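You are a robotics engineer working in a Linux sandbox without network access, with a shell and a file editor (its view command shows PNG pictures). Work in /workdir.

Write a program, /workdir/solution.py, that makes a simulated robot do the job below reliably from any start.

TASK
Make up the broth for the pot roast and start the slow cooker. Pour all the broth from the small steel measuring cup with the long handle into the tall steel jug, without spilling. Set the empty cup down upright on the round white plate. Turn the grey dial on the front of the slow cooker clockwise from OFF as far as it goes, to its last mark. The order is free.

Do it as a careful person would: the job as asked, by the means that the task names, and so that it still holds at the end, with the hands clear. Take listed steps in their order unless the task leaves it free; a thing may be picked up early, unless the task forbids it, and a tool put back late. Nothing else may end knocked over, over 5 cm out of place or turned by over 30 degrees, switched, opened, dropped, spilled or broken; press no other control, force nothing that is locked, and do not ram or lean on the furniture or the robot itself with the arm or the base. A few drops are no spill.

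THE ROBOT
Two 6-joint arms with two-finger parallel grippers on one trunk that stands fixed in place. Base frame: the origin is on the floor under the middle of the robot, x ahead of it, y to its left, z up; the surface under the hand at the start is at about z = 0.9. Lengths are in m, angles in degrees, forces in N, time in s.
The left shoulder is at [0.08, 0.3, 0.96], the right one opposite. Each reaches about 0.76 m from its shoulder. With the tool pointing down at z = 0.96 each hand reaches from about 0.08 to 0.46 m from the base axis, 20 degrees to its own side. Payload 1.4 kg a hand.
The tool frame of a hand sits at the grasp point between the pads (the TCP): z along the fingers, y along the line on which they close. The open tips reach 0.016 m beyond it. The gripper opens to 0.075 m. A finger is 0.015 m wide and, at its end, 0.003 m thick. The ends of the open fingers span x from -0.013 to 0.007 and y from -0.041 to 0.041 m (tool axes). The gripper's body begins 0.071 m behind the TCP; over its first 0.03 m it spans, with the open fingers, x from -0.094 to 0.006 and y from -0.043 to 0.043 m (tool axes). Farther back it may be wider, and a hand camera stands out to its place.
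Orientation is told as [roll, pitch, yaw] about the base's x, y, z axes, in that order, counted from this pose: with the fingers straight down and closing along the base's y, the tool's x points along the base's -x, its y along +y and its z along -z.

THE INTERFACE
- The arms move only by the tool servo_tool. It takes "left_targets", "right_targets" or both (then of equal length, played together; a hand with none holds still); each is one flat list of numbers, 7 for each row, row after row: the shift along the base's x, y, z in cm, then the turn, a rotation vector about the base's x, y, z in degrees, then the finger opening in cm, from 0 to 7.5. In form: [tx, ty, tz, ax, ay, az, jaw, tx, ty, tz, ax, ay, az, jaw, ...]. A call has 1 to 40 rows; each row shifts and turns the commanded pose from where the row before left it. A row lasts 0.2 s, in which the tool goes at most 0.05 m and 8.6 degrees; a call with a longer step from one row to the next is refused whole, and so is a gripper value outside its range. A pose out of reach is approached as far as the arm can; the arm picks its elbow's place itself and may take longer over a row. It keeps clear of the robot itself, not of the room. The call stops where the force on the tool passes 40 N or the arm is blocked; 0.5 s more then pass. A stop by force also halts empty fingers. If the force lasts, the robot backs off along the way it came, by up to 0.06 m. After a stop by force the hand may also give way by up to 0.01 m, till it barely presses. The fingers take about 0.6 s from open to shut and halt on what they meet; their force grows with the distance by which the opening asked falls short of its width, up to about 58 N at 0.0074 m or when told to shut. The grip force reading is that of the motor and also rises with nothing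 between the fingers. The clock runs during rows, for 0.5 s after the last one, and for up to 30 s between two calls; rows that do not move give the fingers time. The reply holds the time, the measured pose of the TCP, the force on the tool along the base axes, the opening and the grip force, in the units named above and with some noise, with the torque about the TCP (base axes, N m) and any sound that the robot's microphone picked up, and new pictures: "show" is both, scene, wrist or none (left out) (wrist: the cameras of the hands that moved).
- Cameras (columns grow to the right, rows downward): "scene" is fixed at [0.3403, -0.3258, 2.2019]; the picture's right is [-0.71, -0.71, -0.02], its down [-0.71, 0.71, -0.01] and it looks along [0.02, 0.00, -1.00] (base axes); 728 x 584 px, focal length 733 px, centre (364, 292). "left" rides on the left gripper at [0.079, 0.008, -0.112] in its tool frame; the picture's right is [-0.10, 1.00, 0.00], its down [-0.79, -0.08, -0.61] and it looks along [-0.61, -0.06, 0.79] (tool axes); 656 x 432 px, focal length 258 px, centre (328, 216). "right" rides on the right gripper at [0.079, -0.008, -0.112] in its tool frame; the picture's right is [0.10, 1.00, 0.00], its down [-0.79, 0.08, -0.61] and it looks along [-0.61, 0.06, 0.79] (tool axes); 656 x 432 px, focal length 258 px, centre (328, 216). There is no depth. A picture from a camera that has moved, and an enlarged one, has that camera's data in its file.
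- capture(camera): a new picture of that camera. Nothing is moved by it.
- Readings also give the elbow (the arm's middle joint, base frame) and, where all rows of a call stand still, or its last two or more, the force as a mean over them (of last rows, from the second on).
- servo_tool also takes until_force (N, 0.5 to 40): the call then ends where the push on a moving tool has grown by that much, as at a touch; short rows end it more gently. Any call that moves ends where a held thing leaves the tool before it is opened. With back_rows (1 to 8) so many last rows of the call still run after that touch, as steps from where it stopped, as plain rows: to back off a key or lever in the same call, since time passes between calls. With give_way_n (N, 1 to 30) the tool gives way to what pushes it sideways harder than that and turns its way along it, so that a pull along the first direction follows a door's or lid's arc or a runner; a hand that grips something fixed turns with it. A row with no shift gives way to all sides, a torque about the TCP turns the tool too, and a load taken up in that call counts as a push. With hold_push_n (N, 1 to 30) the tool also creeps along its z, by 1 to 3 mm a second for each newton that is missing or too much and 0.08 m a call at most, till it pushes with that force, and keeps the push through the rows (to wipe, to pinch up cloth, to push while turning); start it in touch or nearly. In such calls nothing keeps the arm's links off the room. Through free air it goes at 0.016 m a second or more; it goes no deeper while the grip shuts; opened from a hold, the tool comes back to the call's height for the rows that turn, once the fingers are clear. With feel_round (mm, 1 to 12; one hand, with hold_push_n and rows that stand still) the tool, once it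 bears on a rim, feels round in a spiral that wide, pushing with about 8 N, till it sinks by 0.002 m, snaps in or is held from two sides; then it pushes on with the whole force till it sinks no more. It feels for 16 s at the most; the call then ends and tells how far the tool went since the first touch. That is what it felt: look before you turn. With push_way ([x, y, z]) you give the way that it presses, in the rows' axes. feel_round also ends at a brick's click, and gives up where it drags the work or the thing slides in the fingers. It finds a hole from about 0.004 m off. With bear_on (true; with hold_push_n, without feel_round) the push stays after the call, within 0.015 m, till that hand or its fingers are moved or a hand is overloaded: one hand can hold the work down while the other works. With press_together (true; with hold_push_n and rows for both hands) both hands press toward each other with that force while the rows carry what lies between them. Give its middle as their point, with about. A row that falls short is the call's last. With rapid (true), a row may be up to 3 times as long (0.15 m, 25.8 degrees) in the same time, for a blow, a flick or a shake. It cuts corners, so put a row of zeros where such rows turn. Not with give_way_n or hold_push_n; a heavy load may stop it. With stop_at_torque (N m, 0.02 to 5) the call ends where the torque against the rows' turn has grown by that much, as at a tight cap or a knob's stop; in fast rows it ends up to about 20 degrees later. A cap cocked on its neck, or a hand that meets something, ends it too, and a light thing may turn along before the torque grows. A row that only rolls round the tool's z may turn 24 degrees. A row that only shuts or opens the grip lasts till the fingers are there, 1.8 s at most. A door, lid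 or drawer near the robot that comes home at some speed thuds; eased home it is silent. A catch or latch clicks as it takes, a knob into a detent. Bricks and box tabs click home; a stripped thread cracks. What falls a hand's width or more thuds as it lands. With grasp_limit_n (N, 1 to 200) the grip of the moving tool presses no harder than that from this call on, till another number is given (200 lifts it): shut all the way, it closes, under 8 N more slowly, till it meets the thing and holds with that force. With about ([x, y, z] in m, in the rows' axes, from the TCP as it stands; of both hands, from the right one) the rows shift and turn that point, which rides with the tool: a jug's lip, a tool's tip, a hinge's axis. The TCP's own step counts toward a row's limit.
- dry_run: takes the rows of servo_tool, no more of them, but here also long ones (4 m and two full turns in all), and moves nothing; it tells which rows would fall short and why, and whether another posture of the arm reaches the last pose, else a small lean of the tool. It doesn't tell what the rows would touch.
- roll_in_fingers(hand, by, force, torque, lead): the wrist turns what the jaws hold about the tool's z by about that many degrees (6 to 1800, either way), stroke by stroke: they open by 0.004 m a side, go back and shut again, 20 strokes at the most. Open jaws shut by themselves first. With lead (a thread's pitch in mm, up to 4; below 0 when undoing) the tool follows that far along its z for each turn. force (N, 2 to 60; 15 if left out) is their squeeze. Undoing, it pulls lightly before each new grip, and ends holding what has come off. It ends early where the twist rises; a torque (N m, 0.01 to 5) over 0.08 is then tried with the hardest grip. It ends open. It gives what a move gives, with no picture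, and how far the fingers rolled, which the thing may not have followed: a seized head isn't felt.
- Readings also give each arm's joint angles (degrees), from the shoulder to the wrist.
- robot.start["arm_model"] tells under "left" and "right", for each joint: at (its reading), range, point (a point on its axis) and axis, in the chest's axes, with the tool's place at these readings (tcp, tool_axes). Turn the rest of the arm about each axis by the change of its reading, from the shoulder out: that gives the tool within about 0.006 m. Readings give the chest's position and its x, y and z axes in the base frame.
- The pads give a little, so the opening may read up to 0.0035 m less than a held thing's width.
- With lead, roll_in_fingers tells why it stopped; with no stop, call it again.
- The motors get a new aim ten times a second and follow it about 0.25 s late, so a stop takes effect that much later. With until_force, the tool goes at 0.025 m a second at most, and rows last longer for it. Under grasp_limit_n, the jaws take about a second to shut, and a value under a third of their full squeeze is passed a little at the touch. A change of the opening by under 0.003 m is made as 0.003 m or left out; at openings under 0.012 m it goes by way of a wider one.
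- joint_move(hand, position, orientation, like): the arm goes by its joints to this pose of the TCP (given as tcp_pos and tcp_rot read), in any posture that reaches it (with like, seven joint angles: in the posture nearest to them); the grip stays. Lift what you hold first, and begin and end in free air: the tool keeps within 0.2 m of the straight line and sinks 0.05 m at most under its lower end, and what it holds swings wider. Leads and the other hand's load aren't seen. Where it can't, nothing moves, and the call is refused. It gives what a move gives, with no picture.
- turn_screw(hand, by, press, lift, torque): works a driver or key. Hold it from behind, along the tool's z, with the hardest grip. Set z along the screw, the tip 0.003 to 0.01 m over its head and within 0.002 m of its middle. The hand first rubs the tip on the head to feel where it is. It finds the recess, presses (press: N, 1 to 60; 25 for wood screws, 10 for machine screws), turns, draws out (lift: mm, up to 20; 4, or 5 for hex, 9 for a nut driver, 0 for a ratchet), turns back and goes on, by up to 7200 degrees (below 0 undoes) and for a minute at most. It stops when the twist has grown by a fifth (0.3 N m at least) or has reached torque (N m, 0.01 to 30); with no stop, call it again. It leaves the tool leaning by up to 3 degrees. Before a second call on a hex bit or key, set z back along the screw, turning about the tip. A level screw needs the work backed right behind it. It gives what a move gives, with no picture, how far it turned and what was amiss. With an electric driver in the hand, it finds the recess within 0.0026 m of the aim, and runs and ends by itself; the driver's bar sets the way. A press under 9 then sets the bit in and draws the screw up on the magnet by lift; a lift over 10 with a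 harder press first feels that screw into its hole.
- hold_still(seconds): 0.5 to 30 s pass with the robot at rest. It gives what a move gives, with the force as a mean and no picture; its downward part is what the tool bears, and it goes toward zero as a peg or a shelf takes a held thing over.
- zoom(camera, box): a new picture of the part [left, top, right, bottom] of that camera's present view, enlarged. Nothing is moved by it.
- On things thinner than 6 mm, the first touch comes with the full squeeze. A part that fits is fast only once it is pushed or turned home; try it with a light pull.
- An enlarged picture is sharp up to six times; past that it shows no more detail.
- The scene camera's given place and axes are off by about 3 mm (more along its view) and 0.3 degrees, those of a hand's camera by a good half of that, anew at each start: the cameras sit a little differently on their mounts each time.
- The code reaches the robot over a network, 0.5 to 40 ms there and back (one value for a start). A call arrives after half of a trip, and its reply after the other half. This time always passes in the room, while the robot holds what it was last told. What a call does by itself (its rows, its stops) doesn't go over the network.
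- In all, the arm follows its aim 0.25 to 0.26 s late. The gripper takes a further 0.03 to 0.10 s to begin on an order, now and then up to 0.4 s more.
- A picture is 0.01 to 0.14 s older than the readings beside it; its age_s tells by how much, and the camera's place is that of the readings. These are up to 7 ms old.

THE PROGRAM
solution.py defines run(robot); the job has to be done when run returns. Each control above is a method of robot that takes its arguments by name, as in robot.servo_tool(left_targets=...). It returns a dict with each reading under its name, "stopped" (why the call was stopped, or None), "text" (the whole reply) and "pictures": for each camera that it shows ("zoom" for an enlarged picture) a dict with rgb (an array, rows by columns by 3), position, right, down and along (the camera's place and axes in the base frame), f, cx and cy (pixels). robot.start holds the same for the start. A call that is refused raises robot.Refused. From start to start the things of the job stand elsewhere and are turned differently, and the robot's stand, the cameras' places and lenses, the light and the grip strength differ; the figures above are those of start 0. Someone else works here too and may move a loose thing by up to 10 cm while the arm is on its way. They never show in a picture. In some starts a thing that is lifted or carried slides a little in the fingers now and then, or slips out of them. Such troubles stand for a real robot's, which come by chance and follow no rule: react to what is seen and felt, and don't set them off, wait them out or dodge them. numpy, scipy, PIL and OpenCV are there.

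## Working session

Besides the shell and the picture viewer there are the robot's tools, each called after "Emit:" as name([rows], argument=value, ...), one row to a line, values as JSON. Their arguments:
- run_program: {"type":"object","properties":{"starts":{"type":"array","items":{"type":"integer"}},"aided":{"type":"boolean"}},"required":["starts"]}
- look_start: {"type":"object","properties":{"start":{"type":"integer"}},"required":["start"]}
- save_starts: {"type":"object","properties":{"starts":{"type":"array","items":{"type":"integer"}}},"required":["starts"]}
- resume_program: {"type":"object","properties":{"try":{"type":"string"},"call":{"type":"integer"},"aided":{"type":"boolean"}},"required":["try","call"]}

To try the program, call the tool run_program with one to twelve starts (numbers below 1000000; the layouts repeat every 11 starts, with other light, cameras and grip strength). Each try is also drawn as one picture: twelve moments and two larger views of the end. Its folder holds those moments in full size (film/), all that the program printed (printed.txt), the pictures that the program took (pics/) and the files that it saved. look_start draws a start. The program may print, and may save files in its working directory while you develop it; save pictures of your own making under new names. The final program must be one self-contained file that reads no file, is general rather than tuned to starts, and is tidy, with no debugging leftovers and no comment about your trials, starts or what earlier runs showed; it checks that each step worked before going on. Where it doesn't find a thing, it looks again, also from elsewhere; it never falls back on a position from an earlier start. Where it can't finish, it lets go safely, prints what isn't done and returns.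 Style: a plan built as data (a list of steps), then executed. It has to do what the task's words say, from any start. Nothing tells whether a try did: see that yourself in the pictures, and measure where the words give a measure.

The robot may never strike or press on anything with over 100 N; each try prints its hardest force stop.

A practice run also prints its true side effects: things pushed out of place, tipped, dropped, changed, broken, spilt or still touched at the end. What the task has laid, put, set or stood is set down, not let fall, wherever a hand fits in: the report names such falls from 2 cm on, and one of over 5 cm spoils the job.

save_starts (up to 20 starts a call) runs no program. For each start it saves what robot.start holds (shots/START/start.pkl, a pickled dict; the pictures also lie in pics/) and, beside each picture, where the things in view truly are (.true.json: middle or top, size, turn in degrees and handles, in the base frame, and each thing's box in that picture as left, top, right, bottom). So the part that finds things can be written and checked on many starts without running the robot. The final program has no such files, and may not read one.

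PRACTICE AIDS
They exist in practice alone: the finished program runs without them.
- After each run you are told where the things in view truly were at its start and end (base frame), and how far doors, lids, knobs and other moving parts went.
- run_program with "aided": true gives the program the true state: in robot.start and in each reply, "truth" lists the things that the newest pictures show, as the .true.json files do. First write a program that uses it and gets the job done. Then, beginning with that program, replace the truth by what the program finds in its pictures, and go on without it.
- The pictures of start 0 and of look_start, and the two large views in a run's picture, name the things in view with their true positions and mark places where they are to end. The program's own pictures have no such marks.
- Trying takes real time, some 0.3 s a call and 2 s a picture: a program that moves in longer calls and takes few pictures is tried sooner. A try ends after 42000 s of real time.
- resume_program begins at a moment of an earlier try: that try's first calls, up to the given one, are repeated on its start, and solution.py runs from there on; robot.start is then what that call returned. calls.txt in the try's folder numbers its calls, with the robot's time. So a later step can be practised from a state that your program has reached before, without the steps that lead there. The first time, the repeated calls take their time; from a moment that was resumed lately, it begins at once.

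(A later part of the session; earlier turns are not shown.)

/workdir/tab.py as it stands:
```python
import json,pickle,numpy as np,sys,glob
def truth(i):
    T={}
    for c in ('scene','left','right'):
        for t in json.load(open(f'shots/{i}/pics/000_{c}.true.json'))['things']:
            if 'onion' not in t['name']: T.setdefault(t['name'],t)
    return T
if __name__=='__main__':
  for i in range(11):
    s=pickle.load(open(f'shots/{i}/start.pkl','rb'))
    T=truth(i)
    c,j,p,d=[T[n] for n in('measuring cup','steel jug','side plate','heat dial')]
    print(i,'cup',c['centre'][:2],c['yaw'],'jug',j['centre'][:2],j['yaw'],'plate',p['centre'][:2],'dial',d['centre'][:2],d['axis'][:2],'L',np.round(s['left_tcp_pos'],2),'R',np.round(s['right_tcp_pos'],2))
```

```bash
cd /workdir && cat src/e_motion.py src/f_job.py dev/trace.py
```

```text
# ---------------------------------------------------------------------------- moving an arm

ROW_TIME, ROWS_A_CALL = 0.2, 40
BRISK, STEADY, GENTLE = (0.2, 40.0), (0.09, 20.0), (0.035, 12.0)


def difference(a, b):
    """The shift and the turn from pose a to pose b."""
    return np.r_[b.p - a.p, rotvec(b.R @ a.R.T)]


class Arm:
    """A soft arm. `goal` is where its tool should be and `pose` where it is read to be.

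    `windup` is what has been added to the command to make up for friction and a load's weight.
    """

    def __init__(self, robot, side):
        self.robot, self.side, self.jaw = robot, side, WIDE_OPEN
        self.read(robot.start)
        self.start_afresh()

    def read(self, reply):
        axes = Rotation.from_euler('xyz', reply[f'{self.side}_tcp_rot'], degrees=True).as_matrix() @ FINGERS_DOWN
        self.pose = Pose(np.array(reply[f'{self.side}_tcp_pos']), axes)
        self.gap = reply[f'{self.side}_finger_gap']

    def start_afresh(self):
        self.goal, self.windup = self.pose, np.zeros(6)

    def send(self, moves, pace=GENTLE, pause=0, **options):
        """Make moves, each a shift and a turn, at no more than a pace of metres and degrees a second."""
        rows = []
        for move in moves:
            count = int(np.ceil(max(np.linalg.norm(move[:3]) / pace[0], np.linalg.norm(move[3:]) / pace[1], 1e-6) / ROW_TIME))
            rows += [np.r_[100 * move[:3] / count, move[3:] / count, 100 * self.jaw]] * count
        rows += [np.r_[np.zeros(6), 100 * self.jaw]] * pause
        for first in range(0, len(rows), ROWS_A_CALL):
            targets = np.concatenate(rows[first:first + ROWS_A_CALL]).tolist()
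            reply = self.robot.servo_tool(**{f'{self.side}_targets': targets}, show='none', **options)
            self.read(reply)
            if reply['stopped']:
                self.start_afresh()
                raise Trouble(f"the {self.side} arm was stopped: {reply['stopped']}")

    def follow(self, poses, pace=GENTLE, pause=0):
        poses = [self.goal, *poses]
        self.goal = poses[-1]
        self.send([difference(a, b) for a, b in zip(poses, poses[1:])], pace, pause)

    def reach(self, goal, pace=GENTLE, tries=3):
        """Go to a pose and work off what the arm falls short by."""
        self.follow([goal], pace)
        for _ in range(tries):
            miss = difference(self.pose, goal)
            if np.linalg.norm(miss[:3]) < 0.0025 and np.linalg.norm(miss[3:]) < 1.2:
                return
            self.windup = self.windup + miss
            self.send([miss])
        if np.linalg.norm(goal.p - self.pose.p) > 0.025:
            raise Trouble(f'the {self.side} hand does not get to its place')

    def grip(self, jaw, force=200):
        self.jaw = jaw
        self.send([], pause=3, grasp_limit_n=force)

    def set_down(self, goal):
        """Lower a load till what is under it bears it."""
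        self.reach(raised(goal, 0.016), tries=2)
        self.goal = raised(goal, 0.006)
        self.send([-self.windup - np.r_[0.01 * Z, np.zeros(3)]])
        self.windup = np.zeros(6)
        for _ in range(12):
            before = self.pose.p[2]
            self.follow([raised(self.goal, -0.005)])
            if before - self.pose.p[2] < 0.002 and self.pose.p[2] - self.goal.p[2] > 0.008:
                self.follow([raised(self.goal, 0.006)])
                return
        raise Trouble('nothing takes the load over')

# ---------------------------------------------------------------------------- the job

FINDERS = {'cooker': find_cooker, 'jug': find_jug, 'cup': find_cup, 'plate': find_plate}
OUTLINES = {'cooker': PANEL, 'jug': JUG_OUTLINE, 'cup': CUP_OUTLINE}
HELD_GAPS = {'jug': (0.0008, 0.016), 'cup': (0.01, 0.026)}
JAWS = {'jug': JUG_JAW, 'cup': CUP_JAW}


def around(point, reach):
    return dict(low=point[:2] - reach, high=point[:2] + reach)


@dataclass(frozen=True)
class Load:
    """A thing in a hand, with the tool's pose on it."""
    name: str
    arm: Arm
    grip: Pose


class Cook:
    def __init__(self, robot):
        self.robot = robot
        self.arms = {side: Arm(robot, side) for side in SIDES}
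        self.overview = View(robot.start['pictures']['scene'])
        self.scene = {}
        self.load = None
        self.jug_home = None
        self.poured = False

    # ------------------------------------------------------------------------ looking

    def capture(self, camera):
        return View(self.robot.capture(camera=camera)['pictures'][camera])

    def zoom(self, camera, view, point, reach):
        return View(self.robot.zoom(camera=camera, box=view.box(point, reach))['pictures']['zoom'])

    def close_up(self, point, reach):
        return self.zoom('scene', self.overview, point, reach)

    def views(self, name):
        """Pictures to search, with the area to search in them, from the handiest on."""
        if name in self.scene:
            yield self.close_up(self.scene[name].p, 0.2), around(self.scene[name].p, 0.16)
        yield self.capture('scene'), {}
        idle = [arm for arm in self.arms.values() if not (self.load and self.load.arm is arm)]
        for rank in (1, 2):
            for arm in idle:
                self.park(arm, rank)
            yield self.capture('scene'), {}
        for arm, swing in itertools.product(idle, (0.0, 40.0, -25.0, 75.0)):
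            azimuth = SIDES[arm.side] * swing
            self.travel(arm, Pose(SWIVEL[arm.side] + 0.32 * heading(azimuth) + 0.17 * Z, tool_axes(30.0, azimuth)))
            view = self.capture(arm.side)
            self.park(arm)
            yield view, {}

    def locate(self, name):
        for view, area in self.views(name):
            found = FINDERS[name](view, **area)
            if found:
                self.scene[name] = found[0]
                return found[0]
        raise Trouble(f'the {name} is not to be seen')

    def sight(self, arm, name):
        """The pose at which a thing seems to lie for this hand, and the picture that shows it."""
        view = self.capture(arm.side)
        if name == 'cooker':
            view = self.zoom(arm.side, view, self.scene[name].carry(-0.04 * Y[None])[0], 0.1)
        found = sight(view, OUTLINES[name], self.scene[name], arm.pose.p)
        if not found:
            raise Trouble(f'the {name} is not where it was')
        return found[0], view

    def line_up(self, name, cup):
        """How far the held cup truly is from this pose, measured against the jug or the plate under it."""
        view = self.close_up((cup.p + self.scene[name].p) / 2, 0.17)
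        found = FINDERS[name](view, **around(self.scene[name].p, 0.16))
        if not found or np.linalg.norm(found[0].p - self.scene[name].p) > 0.012:
            return None
        seen = find_rim(view, cup.p)
        return flat(seen[0].p - cup.p - found[0].p + self.scene[name].p) if seen else np.zeros(3)

    # ------------------------------------------------------------------------ moving and handling

    def travel(self, arm, goal, jaw=None):
        if self.load and self.load.arm is arm:
            grip = self.load.grip
            load = np.column_stack([grip.inverse().carry(CUP_BALLS[:, :3]), CUP_BALLS[:, 3]])
            arm.follow(plan_route(without(self.scene, 'cup'), arm.side, arm.goal, goal, arm.gap, load), STEADY)
        else:
            arm.start_afresh()
            arm.jaw = arm.jaw if jaw is None else jaw
            arm.follow(plan_route(self.scene, arm.side, arm.goal, goal, arm.jaw), BRISK)

    def park(self, arm, rank=0):
        goal = plan_park(self.scene, self.overview, arm.side, rank)
        if np.linalg.norm(goal.p - arm.pose.p) > 0.04:
            self.travel(arm, goal)

    def pick_up(self, name, plan, lift):
        arm = self.arms[plan.side]
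        tool = self.scene[name] @ plan.grip
        self.travel(arm, withdrawn(raised(tool, 0.01)), JAWS[name])
        tool = self.sight(arm, name)[0] @ plan.grip
        arm.reach(raised(tool, 0.042), STEADY, tries=1)
        arm.reach(tool)
        arm.grip(0.0)
        arm.start_afresh()
        self.load = Load(name, arm, self.scene[name].inverse() @ arm.pose)
        self.check_grip()
        start = arm.goal
        for height in (0.008, lift):
            arm.reach(raised(start, height))
        self.check_grip()

    def holding(self):
        low, high = HELD_GAPS[self.load.name]
        return low < self.load.arm.gap < high

    def check_grip(self):
        if not self.holding():
            raise Trouble(f'the {self.load.name} is not in the fingers')

    def put_down(self, pose):
        self.check_grip()
        self.load.arm.set_down(pose @ self.load.grip)
        self.scene[self.load.name] = pose
        self.let_go()

    def let_go(self):
        name, arm, self.load = self.load.name, self.load.arm, None
        arm.grip(JAWS[name])
        arm.start_afresh()
        clear = raised(arm.goal, 0.045)
        arm.follow([clear, withdrawn(raised(arm.goal, 0.02))], STEADY)
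        self.park(arm)

    def move_jug(self, place):
        plan = safest(plan_jug_move(self.scene, place), 'move the jug')
        self.pick_up('jug', plan, JUG_LIFT)
        way = raised(plan.path, JUG_LIFT) @ self.load.grip
        self.load.arm.follow([way[k] for k in (5, 11, 17)], (0.06, 10.0))
        self.put_down(plan.path[-1])
        if np.linalg.norm(self.locate('jug').p - place) > 0.03:
            raise Trouble('the jug is not where it was to go')

    def fetch_cup(self):
        """Take the cup by its handle, after swinging that round to where a hand can take it."""
        for _ in range(6):
            cup = self.locate('cup')
            plan = plan_fetch(self.scene, not self.poured)
            if abs(wrap(plan.path.yaw - cup.yaw)) < 1:
                return self.pick_up('cup', plan, 0.035)
            self.swing_handle(plan_stroke(self.scene, plan.path.yaw))
        raise Trouble("the cup's handle does not come round")

    def swing_handle(self, stroke):
        arm, cup = self.arms[stroke.side], self.scene['cup']
        azimuth = facing(arm.side, cup.p)
        self.travel(arm, Pose(cup.p - 0.07 * heading(azimuth) + 0.055 * Z, tool_axes(52.0, azimuth)), CUP_JAW)
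        tools = self.sight(arm, 'cup')[0] @ cup.inverse() @ stroke.path
        arm.jaw = 0.0
        arm.follow([withdrawn(tools[0])], STEADY)
        arm.reach(tools[0].shifted(0.012 * Z - 0.02 * tools[0].R[:, 2]), tries=2)
        arm.reach(tools[0], tries=2)
        for k in range(1, len(tools.p)):
            arm.reach(tools[k], tries=1)
        arm.follow([arm.goal.shifted(0.012 * unit(tools.p[-2] - tools.p[-1])), withdrawn(arm.goal)])
        self.park(arm)

    def rest_cup(self):
        arm, grip = self.load.arm, self.load.grip
        cup = plan_rest(self.scene, arm.side, grip, not self.poured).path
        self.travel(arm, raised(cup, 0.035) @ grip)
        self.put_down(cup)

    def recover(self):
        """Set down what is held, and take the hands away."""
        if self.load and not self.holding():
            self.let_go()
        elif self.load and self.load.name == 'cup':
            self.load.arm.reach(raised(self.load.arm.goal, 0.02))
            self.rest_cup()
        elif self.load:
            under = flat((self.load.arm.pose @ self.load.grip.inverse()).p)
            self.put_down(Pose(under + (COUNTER + JUG_H) * Z, self.scene['jug'].R))
        for arm in self.arms.values():
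            if arm.pose.p[2] < 1.06:
                if arm.jaw == 0.0 and arm.gap > 0.003:
                    arm.grip(DIAL_JAW)
                arm.start_afresh()
                arm.follow([withdrawn(arm.goal)])
            self.park(arm)

    # ------------------------------------------------------------------------ the steps

    def raise_hands(self):
        for arm in self.arms.values():
            arm.start_afresh()
            arm.follow([Pose(arm.goal.p + (1.05 - arm.goal.p[2]) * Z, tool_axes(25.0, facing(arm.side, arm.goal.p)))], BRISK)
            self.park(arm)

    def survey(self):
        self.overview = self.capture('scene')
        for name, finder in FINDERS.items():
            found = finder(self.overview)
            if found:
                self.scene[name] = found[0]
            self.locate(name)
        self.scene['dial'] = self.scene['cooker']
        self.clear_hands()

    def make_room(self):
        jug = self.locate('jug')
        place = plan_room(self.scene, self.overview)
        if place is not None:
            self.jug_home = jug.p
            self.move_jug(place)

    def turn_dial(self):
        plan = plan_dial(self.scene)
        arm = self.arms[plan.side]
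        self.travel(arm, plan.path[0] @ plan.grip, DIAL_JAW)
        cooker, view = self.sight(arm, 'cooker')
        angle = dial_angle(view, cooker)[0]

        def tool(at, away=0.0):
            return on_dial(cooker, at) @ Pose(-away * X) @ plan.grip

        arm.follow([tool(at, HOVER) for at in np.linspace(DIAL_OFF, angle, 6)], STEADY)
        arm.reach(tool(angle, 0.024), tries=2)
        arm.reach(tool(angle), tries=2)
        arm.grip(0.0, DIAL_SQUEEZE)
        if not 0.006 < arm.gap < 0.02:
            raise Trouble("the dial's rib is not between the fingers")
        arm.follow([tool(at) for at in np.linspace(angle, DIAL_LAST + DIAL_OVERTURN, 28)], (0.05, 30.0), pause=2)
        arm.follow([tool(DIAL_LAST + 3)])
        arm.grip(DIAL_JAW)
        arm.follow([tool(DIAL_LAST, HOVER)])
        cooker, view = self.sight(arm, 'cooker')
        angle = dial_angle(view, cooker)[0]
        self.park(arm)
        if angle < DIAL_LAST - 12:
            raise Trouble('the dial is short of its last mark')

    def return_jug(self):
        if self.jug_home is not None and np.linalg.norm(self.locate('jug').p - self.jug_home) > 0.02:
            self.move_jug(self.jug_home)

    def pour(self):
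        self.locate('jug')
        self.locate('plate')
        self.fetch_cup()
        arm, grip = self.load.arm, self.load.grip
        for _ in range(4):
            cups = safest([plan_pour(self.scene, arm.side, grip)], 'pour').path
            self.travel(arm, cups[0] @ grip)
            arm.reach(arm.goal)
            self.check_grip()
            off = self.line_up('jug', arm.pose @ grip.inverse())
            if off is None:
                self.locate('jug')
                continue
            tools = cups.shifted(-off) @ grip
            arm.reach(tools[0])
            arm.follow([tools[k] for k in range(2, 57, 2)], (0.1, 40.0), pause=8)
            arm.follow([tools[k] for k in range(52, -1, -4)], (0.1, 42.0), pause=3)
            cup = (arm.pose @ grip.inverse()).shifted(off)
            view = self.close_up(cup.p, 0.12)
            seen = find_rim(view, cup.p)
            if is_broth(view.colours((seen[0] if seen else cup).carry(disc(0.7 * CUP_R)))).mean() < 0.3:
                self.poured = True
                return
        raise Trouble('there is still broth in the cup')

    def serve(self):
        for _ in range(5):
            if not self.load:
                self.fetch_cup()
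            arm, grip = self.load.arm, self.load.grip
            self.locate('plate')
            plan = plan_serve(self.scene, arm.side, grip)
            if plan.risk > 0.8:
                self.rest_cup()
                continue
            self.travel(arm, raised(plan.path, 0.035) @ grip)
            arm.reach(arm.goal, tries=2)
            off = self.line_up('plate', arm.pose @ grip.inverse())
            if off is not None:
                self.put_down(plan.path.shifted(-off))
                if np.linalg.norm(flat(self.locate('cup').p - self.locate('plate').p)) < 0.03:
                    return
        raise Trouble('the cup does not stand on the plate')

    def clear_hands(self):
        for arm in self.arms.values():
            self.park(arm)


# ---------------------------------------------------------------------------- the plan

@dataclass(frozen=True)
class Step:
    goal: str
    action: callable
    needs: tuple = ()
    tries: int = 4


PLAN = [
    Step('raise the hands', Cook.raise_hands),
    Step('find the cooker, jug, cup and plate', Cook.survey, tries=2),
    Step('make room in front of the dial', Cook.make_room, (Cook.survey,)),
    Step('turn the dial to its last mark', Cook.turn_dial, (Cook.survey,)),
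    Step('put the jug back', Cook.return_jug, (Cook.survey,)),
    Step('pour the broth into the jug', Cook.pour, (Cook.survey,)),
    Step('set the empty cup on the plate', Cook.serve, (Cook.pour,)),
    Step('take the hands clear', Cook.clear_hands),
]


def attempt(cook, step):
    """Carry a step out, again after any trouble. Tells whether it worked."""
    for _ in range(step.tries):
        for action in (step.action, Cook.recover):
            try:
                action(cook)
            except (Trouble, cook.robot.Refused) as trouble:
                print(f'Trying to {step.goal}: {trouble}.')
            else:
                if action is step.action:
                    return True
    return False


def run(robot):
    cook, done = Cook(robot), []
    for step in PLAN:
        if all(need in done for need in step.needs) and attempt(cook, step):
            done.append(step.action)
        else:
            print(f'Not done: {step.goal}.')


# ======================= development trace (not part of the final program)
import pickle, functools
np.set_printoptions(suppress=True, precision=3, linewidth=200)
_T = {'n': 0, 'truth': {}, 'time': 0, 'cook': None}
_LOG = open('trace.txt', 'w')
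def log(*a):
    print(f"{_T['time']:6.1f}", *a, file=_LOG, flush=True)
class Spy:
    def __init__(s, r): s.r = r; s.start = r.start; s.Refused = r.Refused; s.calls = 0
    def __getattr__(s, name):
        def call(**kw):
            rep = getattr(s.r, name)(**kw); s.calls += 1
            _T['time'] = rep.get('time', _T['time'])
            for t in rep.get('truth') or []: _T['truth'][t['name']] = t
            if name in ('capture', 'zoom'):
                pic = rep['pictures']['zoom' if name == 'zoom' else kw['camera']]; _T['n'] += 1
                c = _T['cook']; f = f"p{_T['n']:02d}_{kw['camera'][0]}{'z' if name == 'zoom' else ''}"
                pickle.dump(dict(pic=pic, truth=rep.get('truth'), scene={k: (np.array(v.p), np.array(v.R)) for k, v in c.scene.items()},
                                 tcp={k: (np.array(a.pose.p), np.array(a.pose.R)) for k, a in c.arms.items()},
                                 load=c.load and (c.load.name, c.load.arm.side, np.array(c.load.grip.p), np.array(c.load.grip.R))), open(f + '.pkl', 'wb'))
                cv2.imwrite(f + '.jpg', pic['rgb'][..., ::-1])
                tr = {t['name']: t for t in rep.get('truth') or []}
                log('   pic', f, '#', s.calls, *[f"{n.split()[-1]} {tr[n].get('now') if 'dial' in n else (tr[n]['centre'], tr[n].get('yaw'), tr[n].get('tilt'))}" for n in ('measuring cup', 'steel jug', 'heat dial') if n in tr])
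            else:
                odd = [l for l in rep['text'].split('\n') if not l.startswith(('time:', 'left_', 'right_', 'chest', 'left joints allow', 'right joints allow'))]
                side = 'left' if 'left_targets' in kw else 'right'
                a = _T['cook'].arms[side]; a.read(rep); m = difference(a.goal, a.pose)
                log('   ', side[0], '#', s.calls, len(kw.get(side + '_targets', [])) // 7, a.pose.p, 'err', (m[:3] * 1000).round(), m[3:].round(1), 'gap', a.gap, rep[side + '_grasp_force'], 'F', rep[side + '_ft_force'], rep[side + '_ft_torque'], rep['stopped'] or '', *odd)
            return rep
        return call
def _wrap(owner, name, show=None):
    f = owner[name] if isinstance(owner, dict) else getattr(owner, name)
    @functools.wraps(f)
    def g(*a, **k):
        if show is None: log(name, *[x for x in a if isinstance(x, (str, int, float))])
        try: r = f(*a, **k)
        except Trouble as e: log('  TROUBLE', name, e); raise
        if show: log('  ', name, show(r, *a))
        return r
    if isinstance(owner, dict): owner[name] = g
    else: setattr(owner, name, g)
def _found(r, *a): return r and f"{r[0].p} yaw {r[0].yaw:.0f} merit {r[1]:.2f}"
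def _opt(r, *a): return f"{r.side} risk {r.risk:.2f} cost {r.cost:.2f}" + (f" lean {np.degrees(np.arccos(-r.grip.R[2, 2])):.0f} at {r.grip.p}" if r.grip is not None else '')
for _n in FINDERS: _wrap(FINDERS, _n, _found)
_wrap(globals(), 'find_rim', _found)
_wrap(globals(), 'sight', lambda r, v, o, T, tcp: r and f"merit {r[1]:.2f} shift {(r[0].p - T.p) * 1000} turn {rotvec(r[0].R @ T.R.T).round(1)}")
_wrap(globals(), 'dial_angle', lambda r, *a: np.round(r, 2))
_wrap(globals(), 'safest', lambda r, o, what: what + ': ' + _opt(r))
_wrap(Cook, 'line_up', lambda r, *a: r)
for _n in ('pick_up', 'put_down', 'let_go', 'swing_handle', 'rest_cup', 'recover', 'park', 'locate', 'travel'): _wrap(Cook, _n)
_attempt = attempt
def attempt(cook, step):
    log('STEP', step.goal); return _attempt(cook, step)
_init = Cook.__init__
def _init2(self, robot):
    _init(self, robot); _T['cook'] = self
Cook.__init__ = _init2
_run = run
def run(robot):
    _run(Spy(robot))
```

```bash
cd /workdir && cat dev/p1.py dev/col.py && cat runs/011_start2/trace.txt | cut -c1-220 | head -150; ls runs/011_start2 | head -80
```

```text
import sys,time,pickle;sys.path.insert(0,'/workdir/dev')
from col import layout
import kin
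for f in('a_geometry','b_vision','c_model','d_planning'): exec(open(f'/workdir/src/{f}.py').read())
np.set_printoptions(suppress=True,precision=3,linewidth=160)
def scene_of(i):
    L=layout(i);ck=upright(L['piv'],bearing(L['ax']))
    return dict(cooker=ck,dial=ck,jug=upright([*L['jug'][:2],1.027],bearing(L['jdir'])),cup=upright([*L['cup'][:2],.951],bearing(L['hdir'])),plate=upright([*L['plate'][:2],.92]))
def terms(scene,side,tool,jaw):
    angles,slack,limbs=posture(side,tool);body=hand_balls(jaw)
    mid=np.concatenate([tool.carry(body[:,:3]),limbs],-2);rad=np.r_[body[:,3],[.045]*5]
    d={'slack':slack.min(),'joint':np.minimum(angles-JOINT_LOW,JOINT_HIGH-angles).min()/1000,'counter':(mid[...,2]-.9-rad).min()}
    for n,p in scene.items(): d[n]=(SHAPES[n](p.inverse().carry(mid))-rad).min()
    return {k:int(v*1000) for k,v in d.items() if v<.04}
def lean_of(R): return round(float(np.degrees(np.arccos(-R[2,2]))))
def show(i,S,view):
    t=time.time();out=[]
    try:
        spot=plan_room(S,view);S2=dict(S)
        if spot is not None:
            m=safest(plan_jug_move(S,spot),'j');loc=S['cooker'].inverse().carry(spot[None])[0]
            out.append(f"jug->{loc[:2].round(2)} {m.side[0]} c{m.risk:.2f} lean{lean_of(m.grip.R)}");S2['jug']=Pose(spot,S['jug'].R)
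        d=plan_dial(S2);out.append(f"dial {d.side[0]} c{d.risk:.2f} l{lean_of(d.grip.R)}")
    except Trouble as e: out.append('!!'+str(e))
    try:
      for full in(True,False):
        for k in range(5):
            f=plan_fetch(S,full)
            if abs(wrap(f.path.yaw-S['cup'].yaw))<1: break
            s=plan_stroke(S,f.path.yaw);a=bearing(s.path.p-S['cup'].p)
            sense=np.sign(wrap(a[4]-a[3]));left=sense*(f.path.yaw-S['cup'].yaw)%360;new=S['cup'].yaw+sense*(left/np.ceil(left/100) if s.cost-s.risk<.2 else min(left,40))
            out.append(f"swing {S['cup'].yaw:.0f}->{wrap(new):.0f}({f.path.yaw:.0f}) {s.side[0]} c{s.risk:.2f} l{lean_of(s.path.R[0])}");S={**S,'cup':upright(S['cup'].p,new)}
        out.append(f"fetch {f.side[0]} c{f.risk:.2f} l{lean_of(f.grip.R)} g{f.grip.p[0]}")
        rest=without(S,'cup');load=np.column_stack([f.grip.inverse().carry(CUP_BALLS[:,:3]),CUP_BALLS[:,3]])
        at=raised(S['cup'],.035)@f.grip
        if full:
            p=plan_pour(S,f.side,f.grip);out.append(f"pour c{p.risk:.2f} yaw{wrap(p.path[0].yaw-180-facing(f.side,S['jug'].p)):.0f} {terms(rest,f.side,p.path@f.grip,.018)} q6 {posture(f.side,p.path@f.grip)[0][[0,-1],5].round()}")
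            plan_route(rest,f.side,at,p.path[0]@f.grip,.018,load);at=p.path[0]@f.grip
        v=plan_serve(S,f.side,f.grip);out.append(f"serve c{min(v.risk,9):.2f}")
        if v.cost<.6 or not full:
            plan_route(rest,f.side,at,raised(v.path,.04)@f.grip,.018,load);break
        r=plan_rest(S,f.side,f.grip,False);out.append(f"rest {r.path.p[:2].round(2)} {r.path.yaw:.0f} c{r.risk:.2f}");S={**S,'cup':r.path}
    except Trouble as e: out.append('!!'+str(e))
    print(i,' | '.join(out),f'{time.time()-t:.1f}s')
if __name__=='__main__':
  for i in range(11):
    show(i,scene_of(i),View(pickle.load(open(f'/workdir/shots/{i}/start.pkl','rb'))['pictures']['scene']))
import sys;sys.path.insert(0,'/workdir/dev');sys.path.insert(0,'/workdir')
from kin import *
import os;os.chdir('/workdir')
from tab import truth
def hand_spheres(gap):
    S=[]
    for z,xm in((.013,-.008),(.005,-.014),(-.005,-.021),(-.02,-.032),(-.035,-.045),(-.05,-.06),(-.065,-.082)):
        t=.003+.019*(.016-z)/.087
        for x in np.linspace(xm+t/2,.007-t/2,max(2,int((.007-xm)/.015)+1)):
            for s in(-1,1): S.append([x,s*(gap/2+t/2),z,t/2])
    hw=max(.043,gap/2+.022)
    for x in(-.081,-.056,-.031,-.006):
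        for y in np.linspace(-hw+.013,hw-.013,4): S.append([x,y,-.086,.015])
    for z in(-.125,-.15,-.175,-.2): S.append([-.044,0,z,.032])
    for x in np.linspace(-.01,.075,7): S.append([x,0,-.124,.009])
    S.append([.089,0,-.124,.019])
    return np.array(S)
def body(hand,p,R,gap):
    q,slack=ik(hand,p,R)
    m=np.minimum((q-LO).min(-1),(HI-q).min(-1))
    _,_,s,el,j4,w=fk(hand,q,True)
    H=hand_spheres(gap)
    P=p[...,None,:]+np.einsum('...ij,kj->...ki',R,H[:,:3])
    A=np.stack([j4,(j4+w)/2,j4+.25*(el-j4),j4+.5*(el-j4)],-2)
    return np.concatenate([P,A],-2),np.r_[H[:,3],.045,.04,.04,.04],m,slack
def cyl(P,c,r,top):
    a=np.hypot(P[...,0]-c[0],P[...,1]-c[1])-r; b=P[...,2]-top
    return np.hypot(np.maximum(a,0),np.maximum(b,0))+np.minimum(np.maximum(a,b),0)
def box(P,lo,hi):
    d=np.maximum(np.array(lo)-P,P-np.array(hi)); return np.linalg.norm(np.maximum(d,0),axis=-1)+np.minimum(d.max(-1),0)
def layout(i):
    T=truth(i);c,j,p,d=[T[n] for n in('measuring cup','steel jug','side plate','heat dial')]
    hd=lambda y:np.array([np.cos(np.radians(y)),np.sin(np.radians(y)),0])
    return dict(cup=np.array(c['centre'])-.043*hd(c['yaw']),hdir=hd(c['yaw']),jug=np.array(j['centre'])+.022*hd(j['yaw']),jdir=-hd(j['yaw']),plate=np.array(p['centre']),piv=np.array(d['pivot']),ax=unit(d['axis']))
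def clear(L,P,r):
    F=np.stack([L['ax'],np.cross(Z,L['ax']),Z],-1)
    Q=(P-L['piv'])@F
    jug=np.minimum(cyl(P,L['jug'],.054,1.029),np.minimum(cyl(P,L['jug']+.07*L['jdir'],.012,1.02),cyl(P,L['jug']+.088*L['jdir'],.012,1.015)))
    panel=box(Q,[0,-.125,-.04],[.05,.04,.052])
    e=np.hypot((Q[...,0]-.162)/.15,(Q[...,1]+.045)/.18); a=(e-1)*.15;b=P[...,2]-1.11
    crock=np.hypot(np.maximum(a,0),np.maximum(b,0))+np.minimum(np.maximum(a,b),0)
    return (jug-r).min(-1),(np.minimum(panel,crock)-r).min(-1),(P[...,2]-.9-r).min(-1)
   0.0 STEP raise the hands
   1.6     l # 1 5 [0.298 0.244 1.046] err [-1. -0. -4.] [0.  0.1 0.5] gap 0.075 0.0 F [0.1, 0.5, -2.2] [0.01, -0.07, 0.01] 
   1.6 park
   1.6 travel
   4.7     l # 2 13 [0.17  0.49  1.125] err [-0. -1.  6.] [ 0.2  0.4 -0.7] gap 0.075 0.1 F [-0.2, 0.6, -1.0] [-0.01, 0.02, -0.04] 
   6.3     r # 3 5 [ 0.303 -0.3    1.046] err [ 1. -1. -4.] [0.2 0.4 0.1] gap 0.075 0.0 F [-0.7, -1.0, -3.4] [0.03, -0.12, -0.01] 
   6.3 park
   6.3 travel
   9.0     r # 4 11 [ 0.167 -0.489  1.126] err [-3.  2.  6.] [-0.3 -0.  -0.5] gap 0.075 0.0 F [-2.4, -0.7, -0.6] [0.06, 0.05, 0.06] 
   9.0 STEP find the cooker, jug, cup and plate
   9.0    pic p01_s # 5 cup ([0.471, 0.08, 0.926], 174.0, 0) jug ([0.54, -0.195, 0.964], 56.0, 0) dial -60.0
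   9.0    cooker [ 0.691 -0.198  0.972] yaw 0 merit 0.34
   9.0 locate cooker
   9.0    pic p02_sz # 6 cup ([0.471, 0.08, 0.926], 174.0, 0) jug ([0.54, -0.195, 0.964], 56.0, 0) dial -60.0
   9.0    cooker [ 0.692 -0.198  0.972] yaw 0 merit 0.31
   9.0    jug [ 0.551 -0.168  1.027] yaw -124 merit 0.71
   9.0 locate jug
   9.0    pic p03_sz # 7 cup ([0.471, 0.08, 0.926], 174.0, 0) jug ([0.54, -0.195, 0.964], 56.0, 0) dial -60.0
   9.0    jug [ 0.552 -0.168  1.027] yaw -124 merit 0.61
   9.0    cup [0.512 0.084 0.951] yaw 175 merit 0.90
   9.0 locate cup
   9.0    pic p04_sz # 8 cup ([0.471, 0.08, 0.926], 174.0, 0) jug ([0.54, -0.195, 0.964], 56.0, 0) dial -60.0
   9.0    cup [0.512 0.084 0.951] yaw 175 merit 0.96
   9.0    plate [0.458 0.287 0.92 ] yaw -1 merit 0.69
   9.0 locate plate
   9.0    pic p05_sz # 9 cup ([0.471, 0.08, 0.926], 174.0, 0) jug ([0.54, -0.195, 0.964], 56.0, 0) dial -60.0
   9.0    plate [0.458 0.287 0.92 ] yaw 1 merit 0.60
   9.0 park
   9.0 park
   9.0 STEP make room in front of the dial
   9.0 locate jug
   9.0    pic p06_sz # 10 cup ([0.471, 0.08, 0.926], 174.0, 0) jug ([0.54, -0.195, 0.964], 56.0, 0) dial -60.0
   9.0    jug [ 0.552 -0.168  1.027] yaw -124 merit 0.61
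   9.0    safest reach the dial: right risk 0.36 cost 0.39 lean 67 at [-0.028 -0.     0.003]
   9.0    safest move the jug aside: right risk 0.24 cost 0.80 lean 42 at [ 0.04   0.034 -0.012]
   9.0    safest move the jug: right risk 0.24 cost 0.25 lean 42 at [ 0.04   0.034 -0.012]
   9.0 pick_up jug 0.018
   9.0 travel 0.045
  15.6     r # 11 14 [ 0.53  -0.225  1.094] err [-1. -5.  4.] [-0.  -0.2 -0.2] gap 0.045 0.0 F [6.0, 1.0, 5.4] [-0.01, 0.1, -0.01] 
  15.6    pic p07_r # 12 cup ([0.471, 0.08, 0.926], 174.0, 0) jug ([0.54, -0.195, 0.964], 56.0, 0) dial -60.0
  15.6    sight merit 0.72 shift [-6.334 -9.887 -2.263] turn [2.3 2.7 0.2]
  17.0     r # 13 3 [ 0.549 -0.232  1.056] err [-2. -2.  4.] [-0.3 -0.1 -0.1] gap 0.045 0.0 F [-0.6, 0.8, 2.3] [-0.04, 0.09, -0.06] 
  17.7     r # 14 1 [ 0.552 -0.23   1.054] err [1. 0. 1.] [ 0.3 -0.4  0.3] gap 0.045 0.1 F [1.9, 0.6, 3.7] [-0.01, 0.08, -0.02] 
  19.7     r # 15 7 [ 0.554 -0.229  1.   ] err [  3.   1. -11.] [0.1 1.  0.5] gap 0.045 0.0 F [4.8, 1.3, 2.6] [-0.01, 0.11, -0.02] 
  20.6     r # 16 2 [ 0.553 -0.229  1.01 ] err [ 2.  1. -0.] [ 0.3 -0.4  0.1] gap 0.045 0.1 F [6.4, 1.0, 1.1] [0.0, -0.05, 0.01] 
  21.9     r # 17 3 [ 0.552 -0.23   1.01 ] err [ 1.  0. -0.] [ 0.  -0.4 -0. ] gap 0.005 52.1 F [3.0, 0.7, 0.1] [-0.11, 0.02, -0.02] 
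  22.8     r # 18 2 [ 0.548 -0.231  1.011] err [-5. -2. -7.] [-0.6  1.2 -0. ] gap 0.005 51.9 F [-5.4, -0.5, -6.3] [-0.15, -0.32, -0.01] 
  23.9     r # 19 2 [ 0.548 -0.231  1.011] err [-4. -2. -7.] [-0.6  1.8 -0.1] gap 0.005 52.0 F [4.4, 0.4, -1.3] [-0.24, -0.03, -0.01] 
  24.9     r # 20 2 [ 0.548 -0.231  1.012] err [-4. -2. -6.] [-0.6  1.7 -0. ] gap 0.005 52.2 F [8.1, 1.0, 0.8] [-0.18, 0.07, 0.02] 
  25.8     r # 21 2 [ 0.548 -0.231  1.012] err [-4. -1. -6.] [-0.5  1.7  0.1] gap 0.005 52.0 F [-1.2, -0.5, -5.3] [-0.24, -0.02, 0.02] 
  26.7     r # 22 2 [ 0.544 -0.232  1.014] err [ -8.  -2. -14.] [-0.8  2.9  0. ] gap 0.005 52.0 F [-7.8, -1.5, -10.1] [-0.24, -0.07, -0.04] 
  27.9     r # 23 3 [ 0.551 -0.231  1.023] err [-1. -1. -5.] [-0.5  1.3 -0. ] gap 0.005 52.2 F [-1.0, -0.3, -8.6] [-0.43, 0.11, 0.0] 
  28.6     r # 24 1 [ 0.554 -0.229  1.026] err [ 2.  1. -2.] [-0.3  0.3  0.1] gap 0.005 52.3 F [8.8, 2.3, -2.2] [-0.35, 0.19, -0.02] 
  29.3     r # 25 1 [ 0.555 -0.23   1.025] err [ 2. -1. -3.] [-0.1  0.2  0.1] gap 0.005 51.8 F [12.0, 1.6, -2.0] [-0.4, 0.03, 0.0] 
  31.9     r # 26 25 [ 0.558 -0.314  1.066] err [ 31. 186.  38.] [ 3.6 -7.5 -0.1] gap 0.0 40.1 F [2.9, 0.3, 2.7] [-0.01, 0.08, 0.03] stopped in row 10 (right hand): the held thing left the tool; the commanded pose is now
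  31.9 recover
  31.9 let_go
  33.5     r # 27 3 [ 0.559 -0.314  1.066] err [0. 0. 0.] [-0.1 -0.1  0. ] gap 0.0445 0.0 F [-2.7, 0.8, -1.0] [-0.02, -0.02, 0.0] 
  35.2     r # 28 6 [ 0.533 -0.315  1.141] err [ 4.  2. -6.] [ 0.1  0.6 -0.2] gap 0.0445 0.1 F [-0.6, 0.4, -2.7] [0.0, -0.09, -0.01] 
  35.2 park
  35.2 travel
  38.4     r # 29 13 [ 0.17  -0.493  1.129] err [-0. -3.  9.] [-1.2 -0.6 -0.1] gap 0.0445 0.0 F [2.4, 0.4, 2.9] [0.0, 0.04, -0.05] 
  38.4 park
  38.4 park
  38.4 locate jug
  38.4    pic p08_sz # 30 cup ([0.471, 0.08, 0.926], 174.0, 0) jug ([0.533, -0.266, 0.964], 60.0, 0) dial -60.0
  38.4    jug [ 0.543 -0.237  1.027] yaw -120 merit 0.60
  38.4    safest reach the dial: right risk 0.36 cost 0.39 lean 67 at [-0.028 -0.     0.003]
  38.4    safest move the jug aside: right risk 0.24 cost 0.66 lean 42 at [ 0.045  0.028 -0.012]
  38.4    safest move the jug: right risk 0.24 cost 0.25 lean 42 at [ 0.045  0.028 -0.012]
  38.4 pick_up jug 0.018
  38.4 travel 0.045
  42.4     r # 31 13 [ 0.513 -0.289  1.092] err [-5. -1.  2.] [-0.1  0.3 -0.2] gap 0.0445 0.0 F [3.5, -0.2, 3.9] [0.0, 0.14, -0.02] 
  42.4    pic p09_r # 32 cup ([0.471, 0.08, 0.926], 174.0, 0) jug ([0.533, -0.266, 0.964], 60.0, 0) dial -60.0
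  42.4    sight merit 0.71 shift [-5.409 -9.148 -1.965] turn [ 2.4  2.5 -2.7]
  43.8     r # 33 3 [ 0.532 -0.297  1.054] err [-4.  2.  1.] [-0.3  0.4  0.6] gap 0.0445 0.0 F [-9.1, 0.4, -4.9] [-0.04, -0.08, 0.0] 
  44.6     r # 34 1 [ 0.536 -0.299  1.053] err [-1.  0.  0.] [-0.2 -0.1  0.2] gap 0.0445 0.0 F [0.7, 0.2, 2.3] [-0.05, 0.1, 0.03] 
  46.5     r # 35 7 [ 0.538 -0.299  1.006] err [ 2. -1. -5.] [-0.1  0.7  0.2] gap 0.0445 0.1 F [3.6, 0.1, 1.8] [-0.07, 0.07, 0.0] 
  47.2     r # 36 1 [ 0.537 -0.299  1.008] err [-0. -0. -2.] [ 0.   0.2 -0. ] gap 0.0445 0.0 F [5.5, -0.1, 2.3] [-0.01, 0.07, -0.01] 
  48.7     r # 37 3 [ 0.538 -0.297  1.009] err [ 1.  2. -2.] [ 0.7  0.1 -0.1] gap 0.0055 52.2 F [0.7, 0.1, 0.4] [0.14, 0.19, 0.04] 
  49.7     r # 38 2 [ 0.535 -0.298  1.01 ] err [-2. -1. -7.] [ 0.2  0.6 -0.3] gap 0.0055 52.4 F [-4.9, 0.5, -5.5] [0.1, -0.06, -0.02] 
  50.6     r # 39 2 [ 0.532 -0.298  1.011] err [-6. -1. -6.] [-0.   1.6 -0.1] gap 0.0055 52.3 F [-1.5, 0.2, -5.2] [-0.04, -0.14, -0.12] 
  51.5     r # 40 2 [ 0.532 -0.298  1.012] err [-5. -1. -5.] [-0.2  2.  -0.1] gap 0.0055 51.9 F [-7.0, 0.2, -8.4] [-0.02, -0.1, -0.03] 
  52.4     r # 41 2 [ 0.533 -0.297  1.012] err [-4.  0. -5.] [-0.3  1.7  0.3] gap 0.0055 52.2 F [6.1, 0.2, 0.4] [0.06, 0.24, 0.01] 
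  53.5     r # 42 2 [ 0.53  -0.299  1.014] err [ -7.  -2. -13.] [-0.8  2.8  0.2] gap 0.0055 51.9 F [-11.3, 0.1, -12.4] [-0.27, -0.05, 0.01] 
  54.6     r # 43 3 [ 0.533 -0.299  1.018] err [ -5.  -2. -10.] [-0.8  2.3  0.3] gap 0.0055 52.1 F [-7.4, -0.1, -10.8] [-0.3, 0.08, 0.0] 
  55.5     r # 44 2 [ 0.539 -0.298  1.023] err [ 1. -1. -4.] [-0.5  0.6 -0. ] gap 0.0055 51.9 F [3.4, 0.4, -5.8] [-0.34, 0.2, 0.03] 
  56.2     r # 45 1 [ 0.54  -0.297  1.024] err [ 2.  0. -4.] [-0.2  0.3 -0.4] gap 0.0055 52.3 F [-4.6, -0.6, -10.4] [-0.34, 0.07, 0.06] 
  59.1     r # 46 19 [ 0.55  -0.391  1.056] err [ 28. 107.  29.] [ 2.8 -7.1 -0.8] gap 0.0 36.4 F [0.9, -0.3, 0.4] [0.01, 0.07, -0.02] stopped in row 10 (right hand): the held thing left the tool; the commanded pose is no
  59.1 recover
  59.1 let_go
  60.6     r # 47 3 [ 0.55  -0.391  1.057] err [ 0. -0.  0.] [-0.1 -0.1  0. ] gap 0.0447 0.0 F [2.9, -1.7, 1.7] [0.04, 0.08, 0.0] 
  62.4     r # 48 6 [ 0.525 -0.391  1.133] err [ 3. -0. -7.] [ 0.2  0.7 -0.3] gap 0.0447 0.1 F [-1.1, 1.7, -3.0] [-0.04, -0.1, -0.06] 
  62.4 park
  62.4 travel
  65.4     r # 49 12 [ 0.167 -0.493  1.129] err [-3. -3.  9.] [-1.2 -0.6  0. ] gap 0.0447 0.2 F [2.0, 1.0, 1.0] [-0.04, -0.03, -0.1] 
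  65.4 park
  65.4 park
  65.4 locate jug
  65.4    pic p10_sz # 50 cup ([0.471, 0.08, 0.926], 174.0, 0) jug ([0.532, -0.336, 0.964], 65.0, 0) dial -60.0
  65.4    jug [ 0.541 -0.306  1.027] yaw -114 merit 0.61
  65.4    safest reach the dial: right risk 0.36 cost 0.39 lean 67 at [-0.028 -0.     0.003]
  65.4    safest move the jug aside: right risk 0.24 cost 0.53 lean 42 at [-0.052 -0.008 -0.012]
  65.4    safest move the jug: right risk 0.24 cost 0.25 lean 42 at [-0.052 -0.008 -0.012]
  65.4 pick_up jug 0.018
  65.4 travel 0.045
  69.4     r # 51 13 [ 0.525 -0.25   1.091] err [-3.  1.  2.] [ 0.1  0.2 -0.4] gap 0.0447 0.1 F [1.3, 0.2, 3.3] [-0.03, 0.09, -0.01] 
  69.4    pic p11_r # 52 cup ([0.471, 0.08, 0.926], 174.0, 0) jug ([0.532, -0.336, 0.964], 65.0, 0) dial -60.0
  69.4    sight merit 0.73 shift [-11.062  -5.796  -4.774] turn [ 1.9  2.  -3.1]
  70.8     r # 53 3 [ 0.543 -0.258  1.058] err [-3.  4.  5.] [-0.3 -0.1  0.7] gap 0.0447 0.1 F [0.4, 1.5, 2.0] [-0.04, 0.07, 0.01] 
  71.7     r # 54 2 [ 0.547 -0.261  1.054] err [1. 1. 1.] [ 0.2 -0.2 -0. ] gap 0.0447 0.2 F [0.9, 0.6, 1.9] [-0.03, 0.05, -0.01] 
  73.6     r # 55 7 [ 0.547 -0.261  1.001] err [  1.   0. -11.] [ 0.   1.2 -0.2] gap 0.0447 0.0 F [1.5, 0.0, 0.3] [0.0, 0.1, 0.07] 
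  74.6     r # 56 2 [ 0.547 -0.261  1.008] err [ 0.  0. -3.] [ 0.2  0.3 -0.1] gap 0.0447 0.0 F [-2.5, -0.4, -3.3] [0.03, 0.0, 0.03] 
  75.3     r # 57 1 [ 0.547 -0.262  1.01 ] err [ 1. -0. -1.] [ 0.3  0.2 -0.1] gap 0.0447 0.1 F [-1.4, -0.8, -1.7] [0.05, -0.09, 0.0] 
  77.0     r # 58 3 [ 0.546 -0.264  1.011] err [ 0. -2. -1.] [ 0.2  0.1 -0.5] gap 0.0055 52.2 F [2.2, -0.5, -0.5] [0.14, -0.05, 0.0] 
  77.9     r # 59 2 [ 0.543 -0.263  1.012] err [-3.  1. -7.] [0.4 0.8 0.2] gap 0.0055 52.4 F [-6.9, -1.2, -5.8] [0.15, -0.32, 0.04] 
  78.9     r # 60 2 [ 0.542 -0.262  1.013] err [-5.  2. -6.] [0.4 2.1 0.2] gap 0.0055 51.5 F [-5.6, -1.0, -5.4] [0.24, -0.27, -0.04] 
  79.8     r # 61 2 [ 0.542 -0.262  1.013] err [-4.  2. -6.] [0.4 2.1 0.2] gap 0.0055 51.8 F [0.4, -0.5, -2.4] [0.28, -0.09, -0.06] 
  80.8     r # 62 2 [ 0.544 -0.262  1.013] err [-3.  2. -6.] [0.4 1.5 0.3] gap 0.0055 52.0 F [10.3, 1.8, 0.2] [0.39, 0.13, -0.02] 
  81.8     r # 63 2 [ 0.541 -0.262  1.016] err [ -5.   2. -13.] [0.3 2.1 0.2] gap 0.0055 52.2 F [-9.5, -1.7, -12.2] [0.41, -0.11, 0.04] 
  82.9     r # 64 3 [ 0.546 -0.263  1.028] err [-0.  1. -0.] [0.3 0.4 0.1] gap 0.0055 52.1 F [-8.0, -0.4, -13.1] [0.46, -0.08, 0.02] 
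  86.2     r # 65 14 [ 0.532 -0.393  1.023] err [-1.  3. -6.] [ 2.2  1.2 -1.1] gap 0.0055 51.9 F [3.1, -0.8, -5.7] [0.41, 0.05, -0.06] 
  86.2 put_down
  86.9     r # 66 1 [ 0.532 -0.393  1.023] err [-0.  3. -4.] [ 2.2  1.1 -1. ] gap 0.0055 51.9 F [4.9, -1.1, -4.3] [0.36, 0.06, -0.06] 
  87.8     r # 67 2 [ 0.533 -0.394  1.021] err [ 0.  2. -6.] [0.7 0.4 0.7] gap 0.0055 51.9 F [3.0, -0.6, -4.9] [0.44, 0.1, -0.02] 
  88.7     r # 68 1 [ 0.532 -0.395  1.022] err [-0.  0. -4.] [0.  0.4 0.1] gap 0.0055 51.6 F [8.4, -2.7, -4.3] [0.48, 0.16, 0.05] 
  90.8     r # 69 8 [ 0.524 -0.391  1.012] err [-8.  5. -5.] [1.6 2.5 0.2] gap 0.0055 51.9 F [4.2, -0.9, 1.6] [0.06, -0.08, -0.06] 
  91.5     r # 70 1 [ 0.524 -0.391  1.012] err [-9.  5.  0.] [1.6 2.1 0.3] gap 0.0055 51.8 F [3.6, -0.2, 2.5] [0.1, 0.02, -0.07] 
  92.2     r # 71 1 [ 0.524 -0.391  1.011] err [-9.  4.  4.] [1.4 1.6 0.2] gap 0.0055 52.4 F [3.2, -0.2, 3.6] [0.14, 0.07, -0.12] 
  93.0     r # 72 1 [ 0.526 -0.391  1.01 ] err [-7.  4.  8.] [1.3 0.9 0.2] gap 0.0055 51.8 F [0.2, -0.2, 4.1] [0.2, 0.07, -0.02] 
  93.7     r # 73 1 [ 0.525 -0.392  1.01 ] err [-7.  4.  2.] [1.3 0.9 0.1] gap 0.0055 52.4 F [-1.8, 0.7, -2.0] [0.21, -0.14, -0.03] 
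  93.7 let_go
  95.4     r # 74 3 [ 0.53  -0.394  1.015] err [-3.  2.  7.] [ 0.6 -0.4  0.5] gap 0.0455 0.0 F [-2.7, 0.5, -1.1] [0.07, 0.07, -0.03] 
  97.2     r # 75 6 [ 0.511 -0.39   1.097] err [ 6.  0. -4.] [-0.1 -0.2  0. ] gap 0.0455 0.0 F [-2.4, 0.7, -4.4] [0.02, -0.12, 0.0] 
  97.2 park
  97.2 travel
 100.0     r # 76 11 [ 0.169 -0.496  1.127] err [-1. -6.  7.] [-1.5 -0.2 -0.4] gap 0.0455 0.0 F [2.1, -0.5, 1.7] [-0.1, -0.03, -0.09] 
 100.0 locate jug
 100.0    pic p12_sz # 77 cup ([0.471, 0.08, 0.926], 174.0, 0) jug ([0.505, -0.465, 0.964], 61.0, 0) dial -60.0
 100.0    jug [ 0.515 -0.435  1.027] yaw -118 merit 0.63
 100.0 STEP turn the dial to its last mark
 100.0    safest reach the dial: right risk 0.36 cost 0.39 lean 67 at [-0.028 -0.     0.003]
 100.0 travel 0.036
 104.8     r # 78 19 [ 0.603 -0.192  0.978] err [-1.  3.  4.] [ 0.1  0.5 -0.6] gap 0.0365 0.0 F [0.5, -0.8, 3.0] [-0.05, 0.07, -0.01] 
 104.8    pic p13_r # 79 cup ([0.471, 0.08, 0.926], 174.0, 0) jug ([0.505, -0.465, 0.964], 61.0, 0) dial -60.0
 104.8    pic p14_rz # 80 cup ([0.471, 0.08, 0.926], 174.0, 0) jug ([0.505, -0.465, 0.964], 61.0, 0) dial -60.0
 104.8    sight merit 0.63 shift [  5.907  -8.766 -13.437] turn [ 3.   1.1 -0.8]
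 104.8    dial_angle [-60.     2.02]
 107.0     r # 81 6 [ 0.606 -0.197  0.964] err [-4.  6.  1.] [-0.4  0.7  0. ] gap 0.0365 0.0 F [-3.2, -1.8, 1.4] [0.0, -0.01, -0.01] 
 108.7     r # 82 6 [ 0.642 -0.199  0.964] err [-4.  5.  2.] [ 0.3  0.3 -0.3] gap 0.0365 0.1 F [-6.3, -2.3, 0.1] [0.06, -0.09, -0.05] 
calls.txt
film
film.png
p01_s.jpg
p01_s.pkl
p02_sz.jpg
p02_sz.pkl
p03_sz.jpg
p03_sz.pkl
p04_sz.jpg
p04_sz.pkl
p05_sz.jpg
p05_sz.pkl
p06_sz.jpg
p06_sz.pkl
p07_r.jpg
p07_r.pkl
p08_sz.jpg
p08_sz.pkl
p09_r.jpg
p09_r.pkl
p10_sz.jpg
p10_sz.pkl
p11_r.jpg
p11_r.pkl
p12_sz.jpg
p12_sz.pkl
p13_r.jpg
p13_r.pkl
p14_rz.jpg
p14_rz.pkl
p15_r.jpg
p15_r.pkl
p16_rz.jpg
p16_rz.pkl
p17_sz.jpg
p17_sz.pkl
p18_r.jpg
p18_r.pkl
p19_sz.jpg
p19_sz.pkl
p20_sz.jpg
p20_sz.pkl
p21_sz.jpg
p21_sz.pkl
p22_sz.jpg
p22_sz.pkl
p23_sz.jpg
p23_sz.pkl
p24_sz.jpg
p24_sz.pkl
p25_sz.jpg
p25_sz.pkl
p26_sz.jpg
p26_sz.pkl
p27_sz.jpg
p27_sz.pkl
p28_sz.jpg
p28_sz.pkl
p29_sz.jpg
p29_sz.pkl
p30_sz.jpg
p30_sz.pkl
p31_sz.jpg
p31_sz.pkl
pics
printed.txt
solution.py
trace.txt
```

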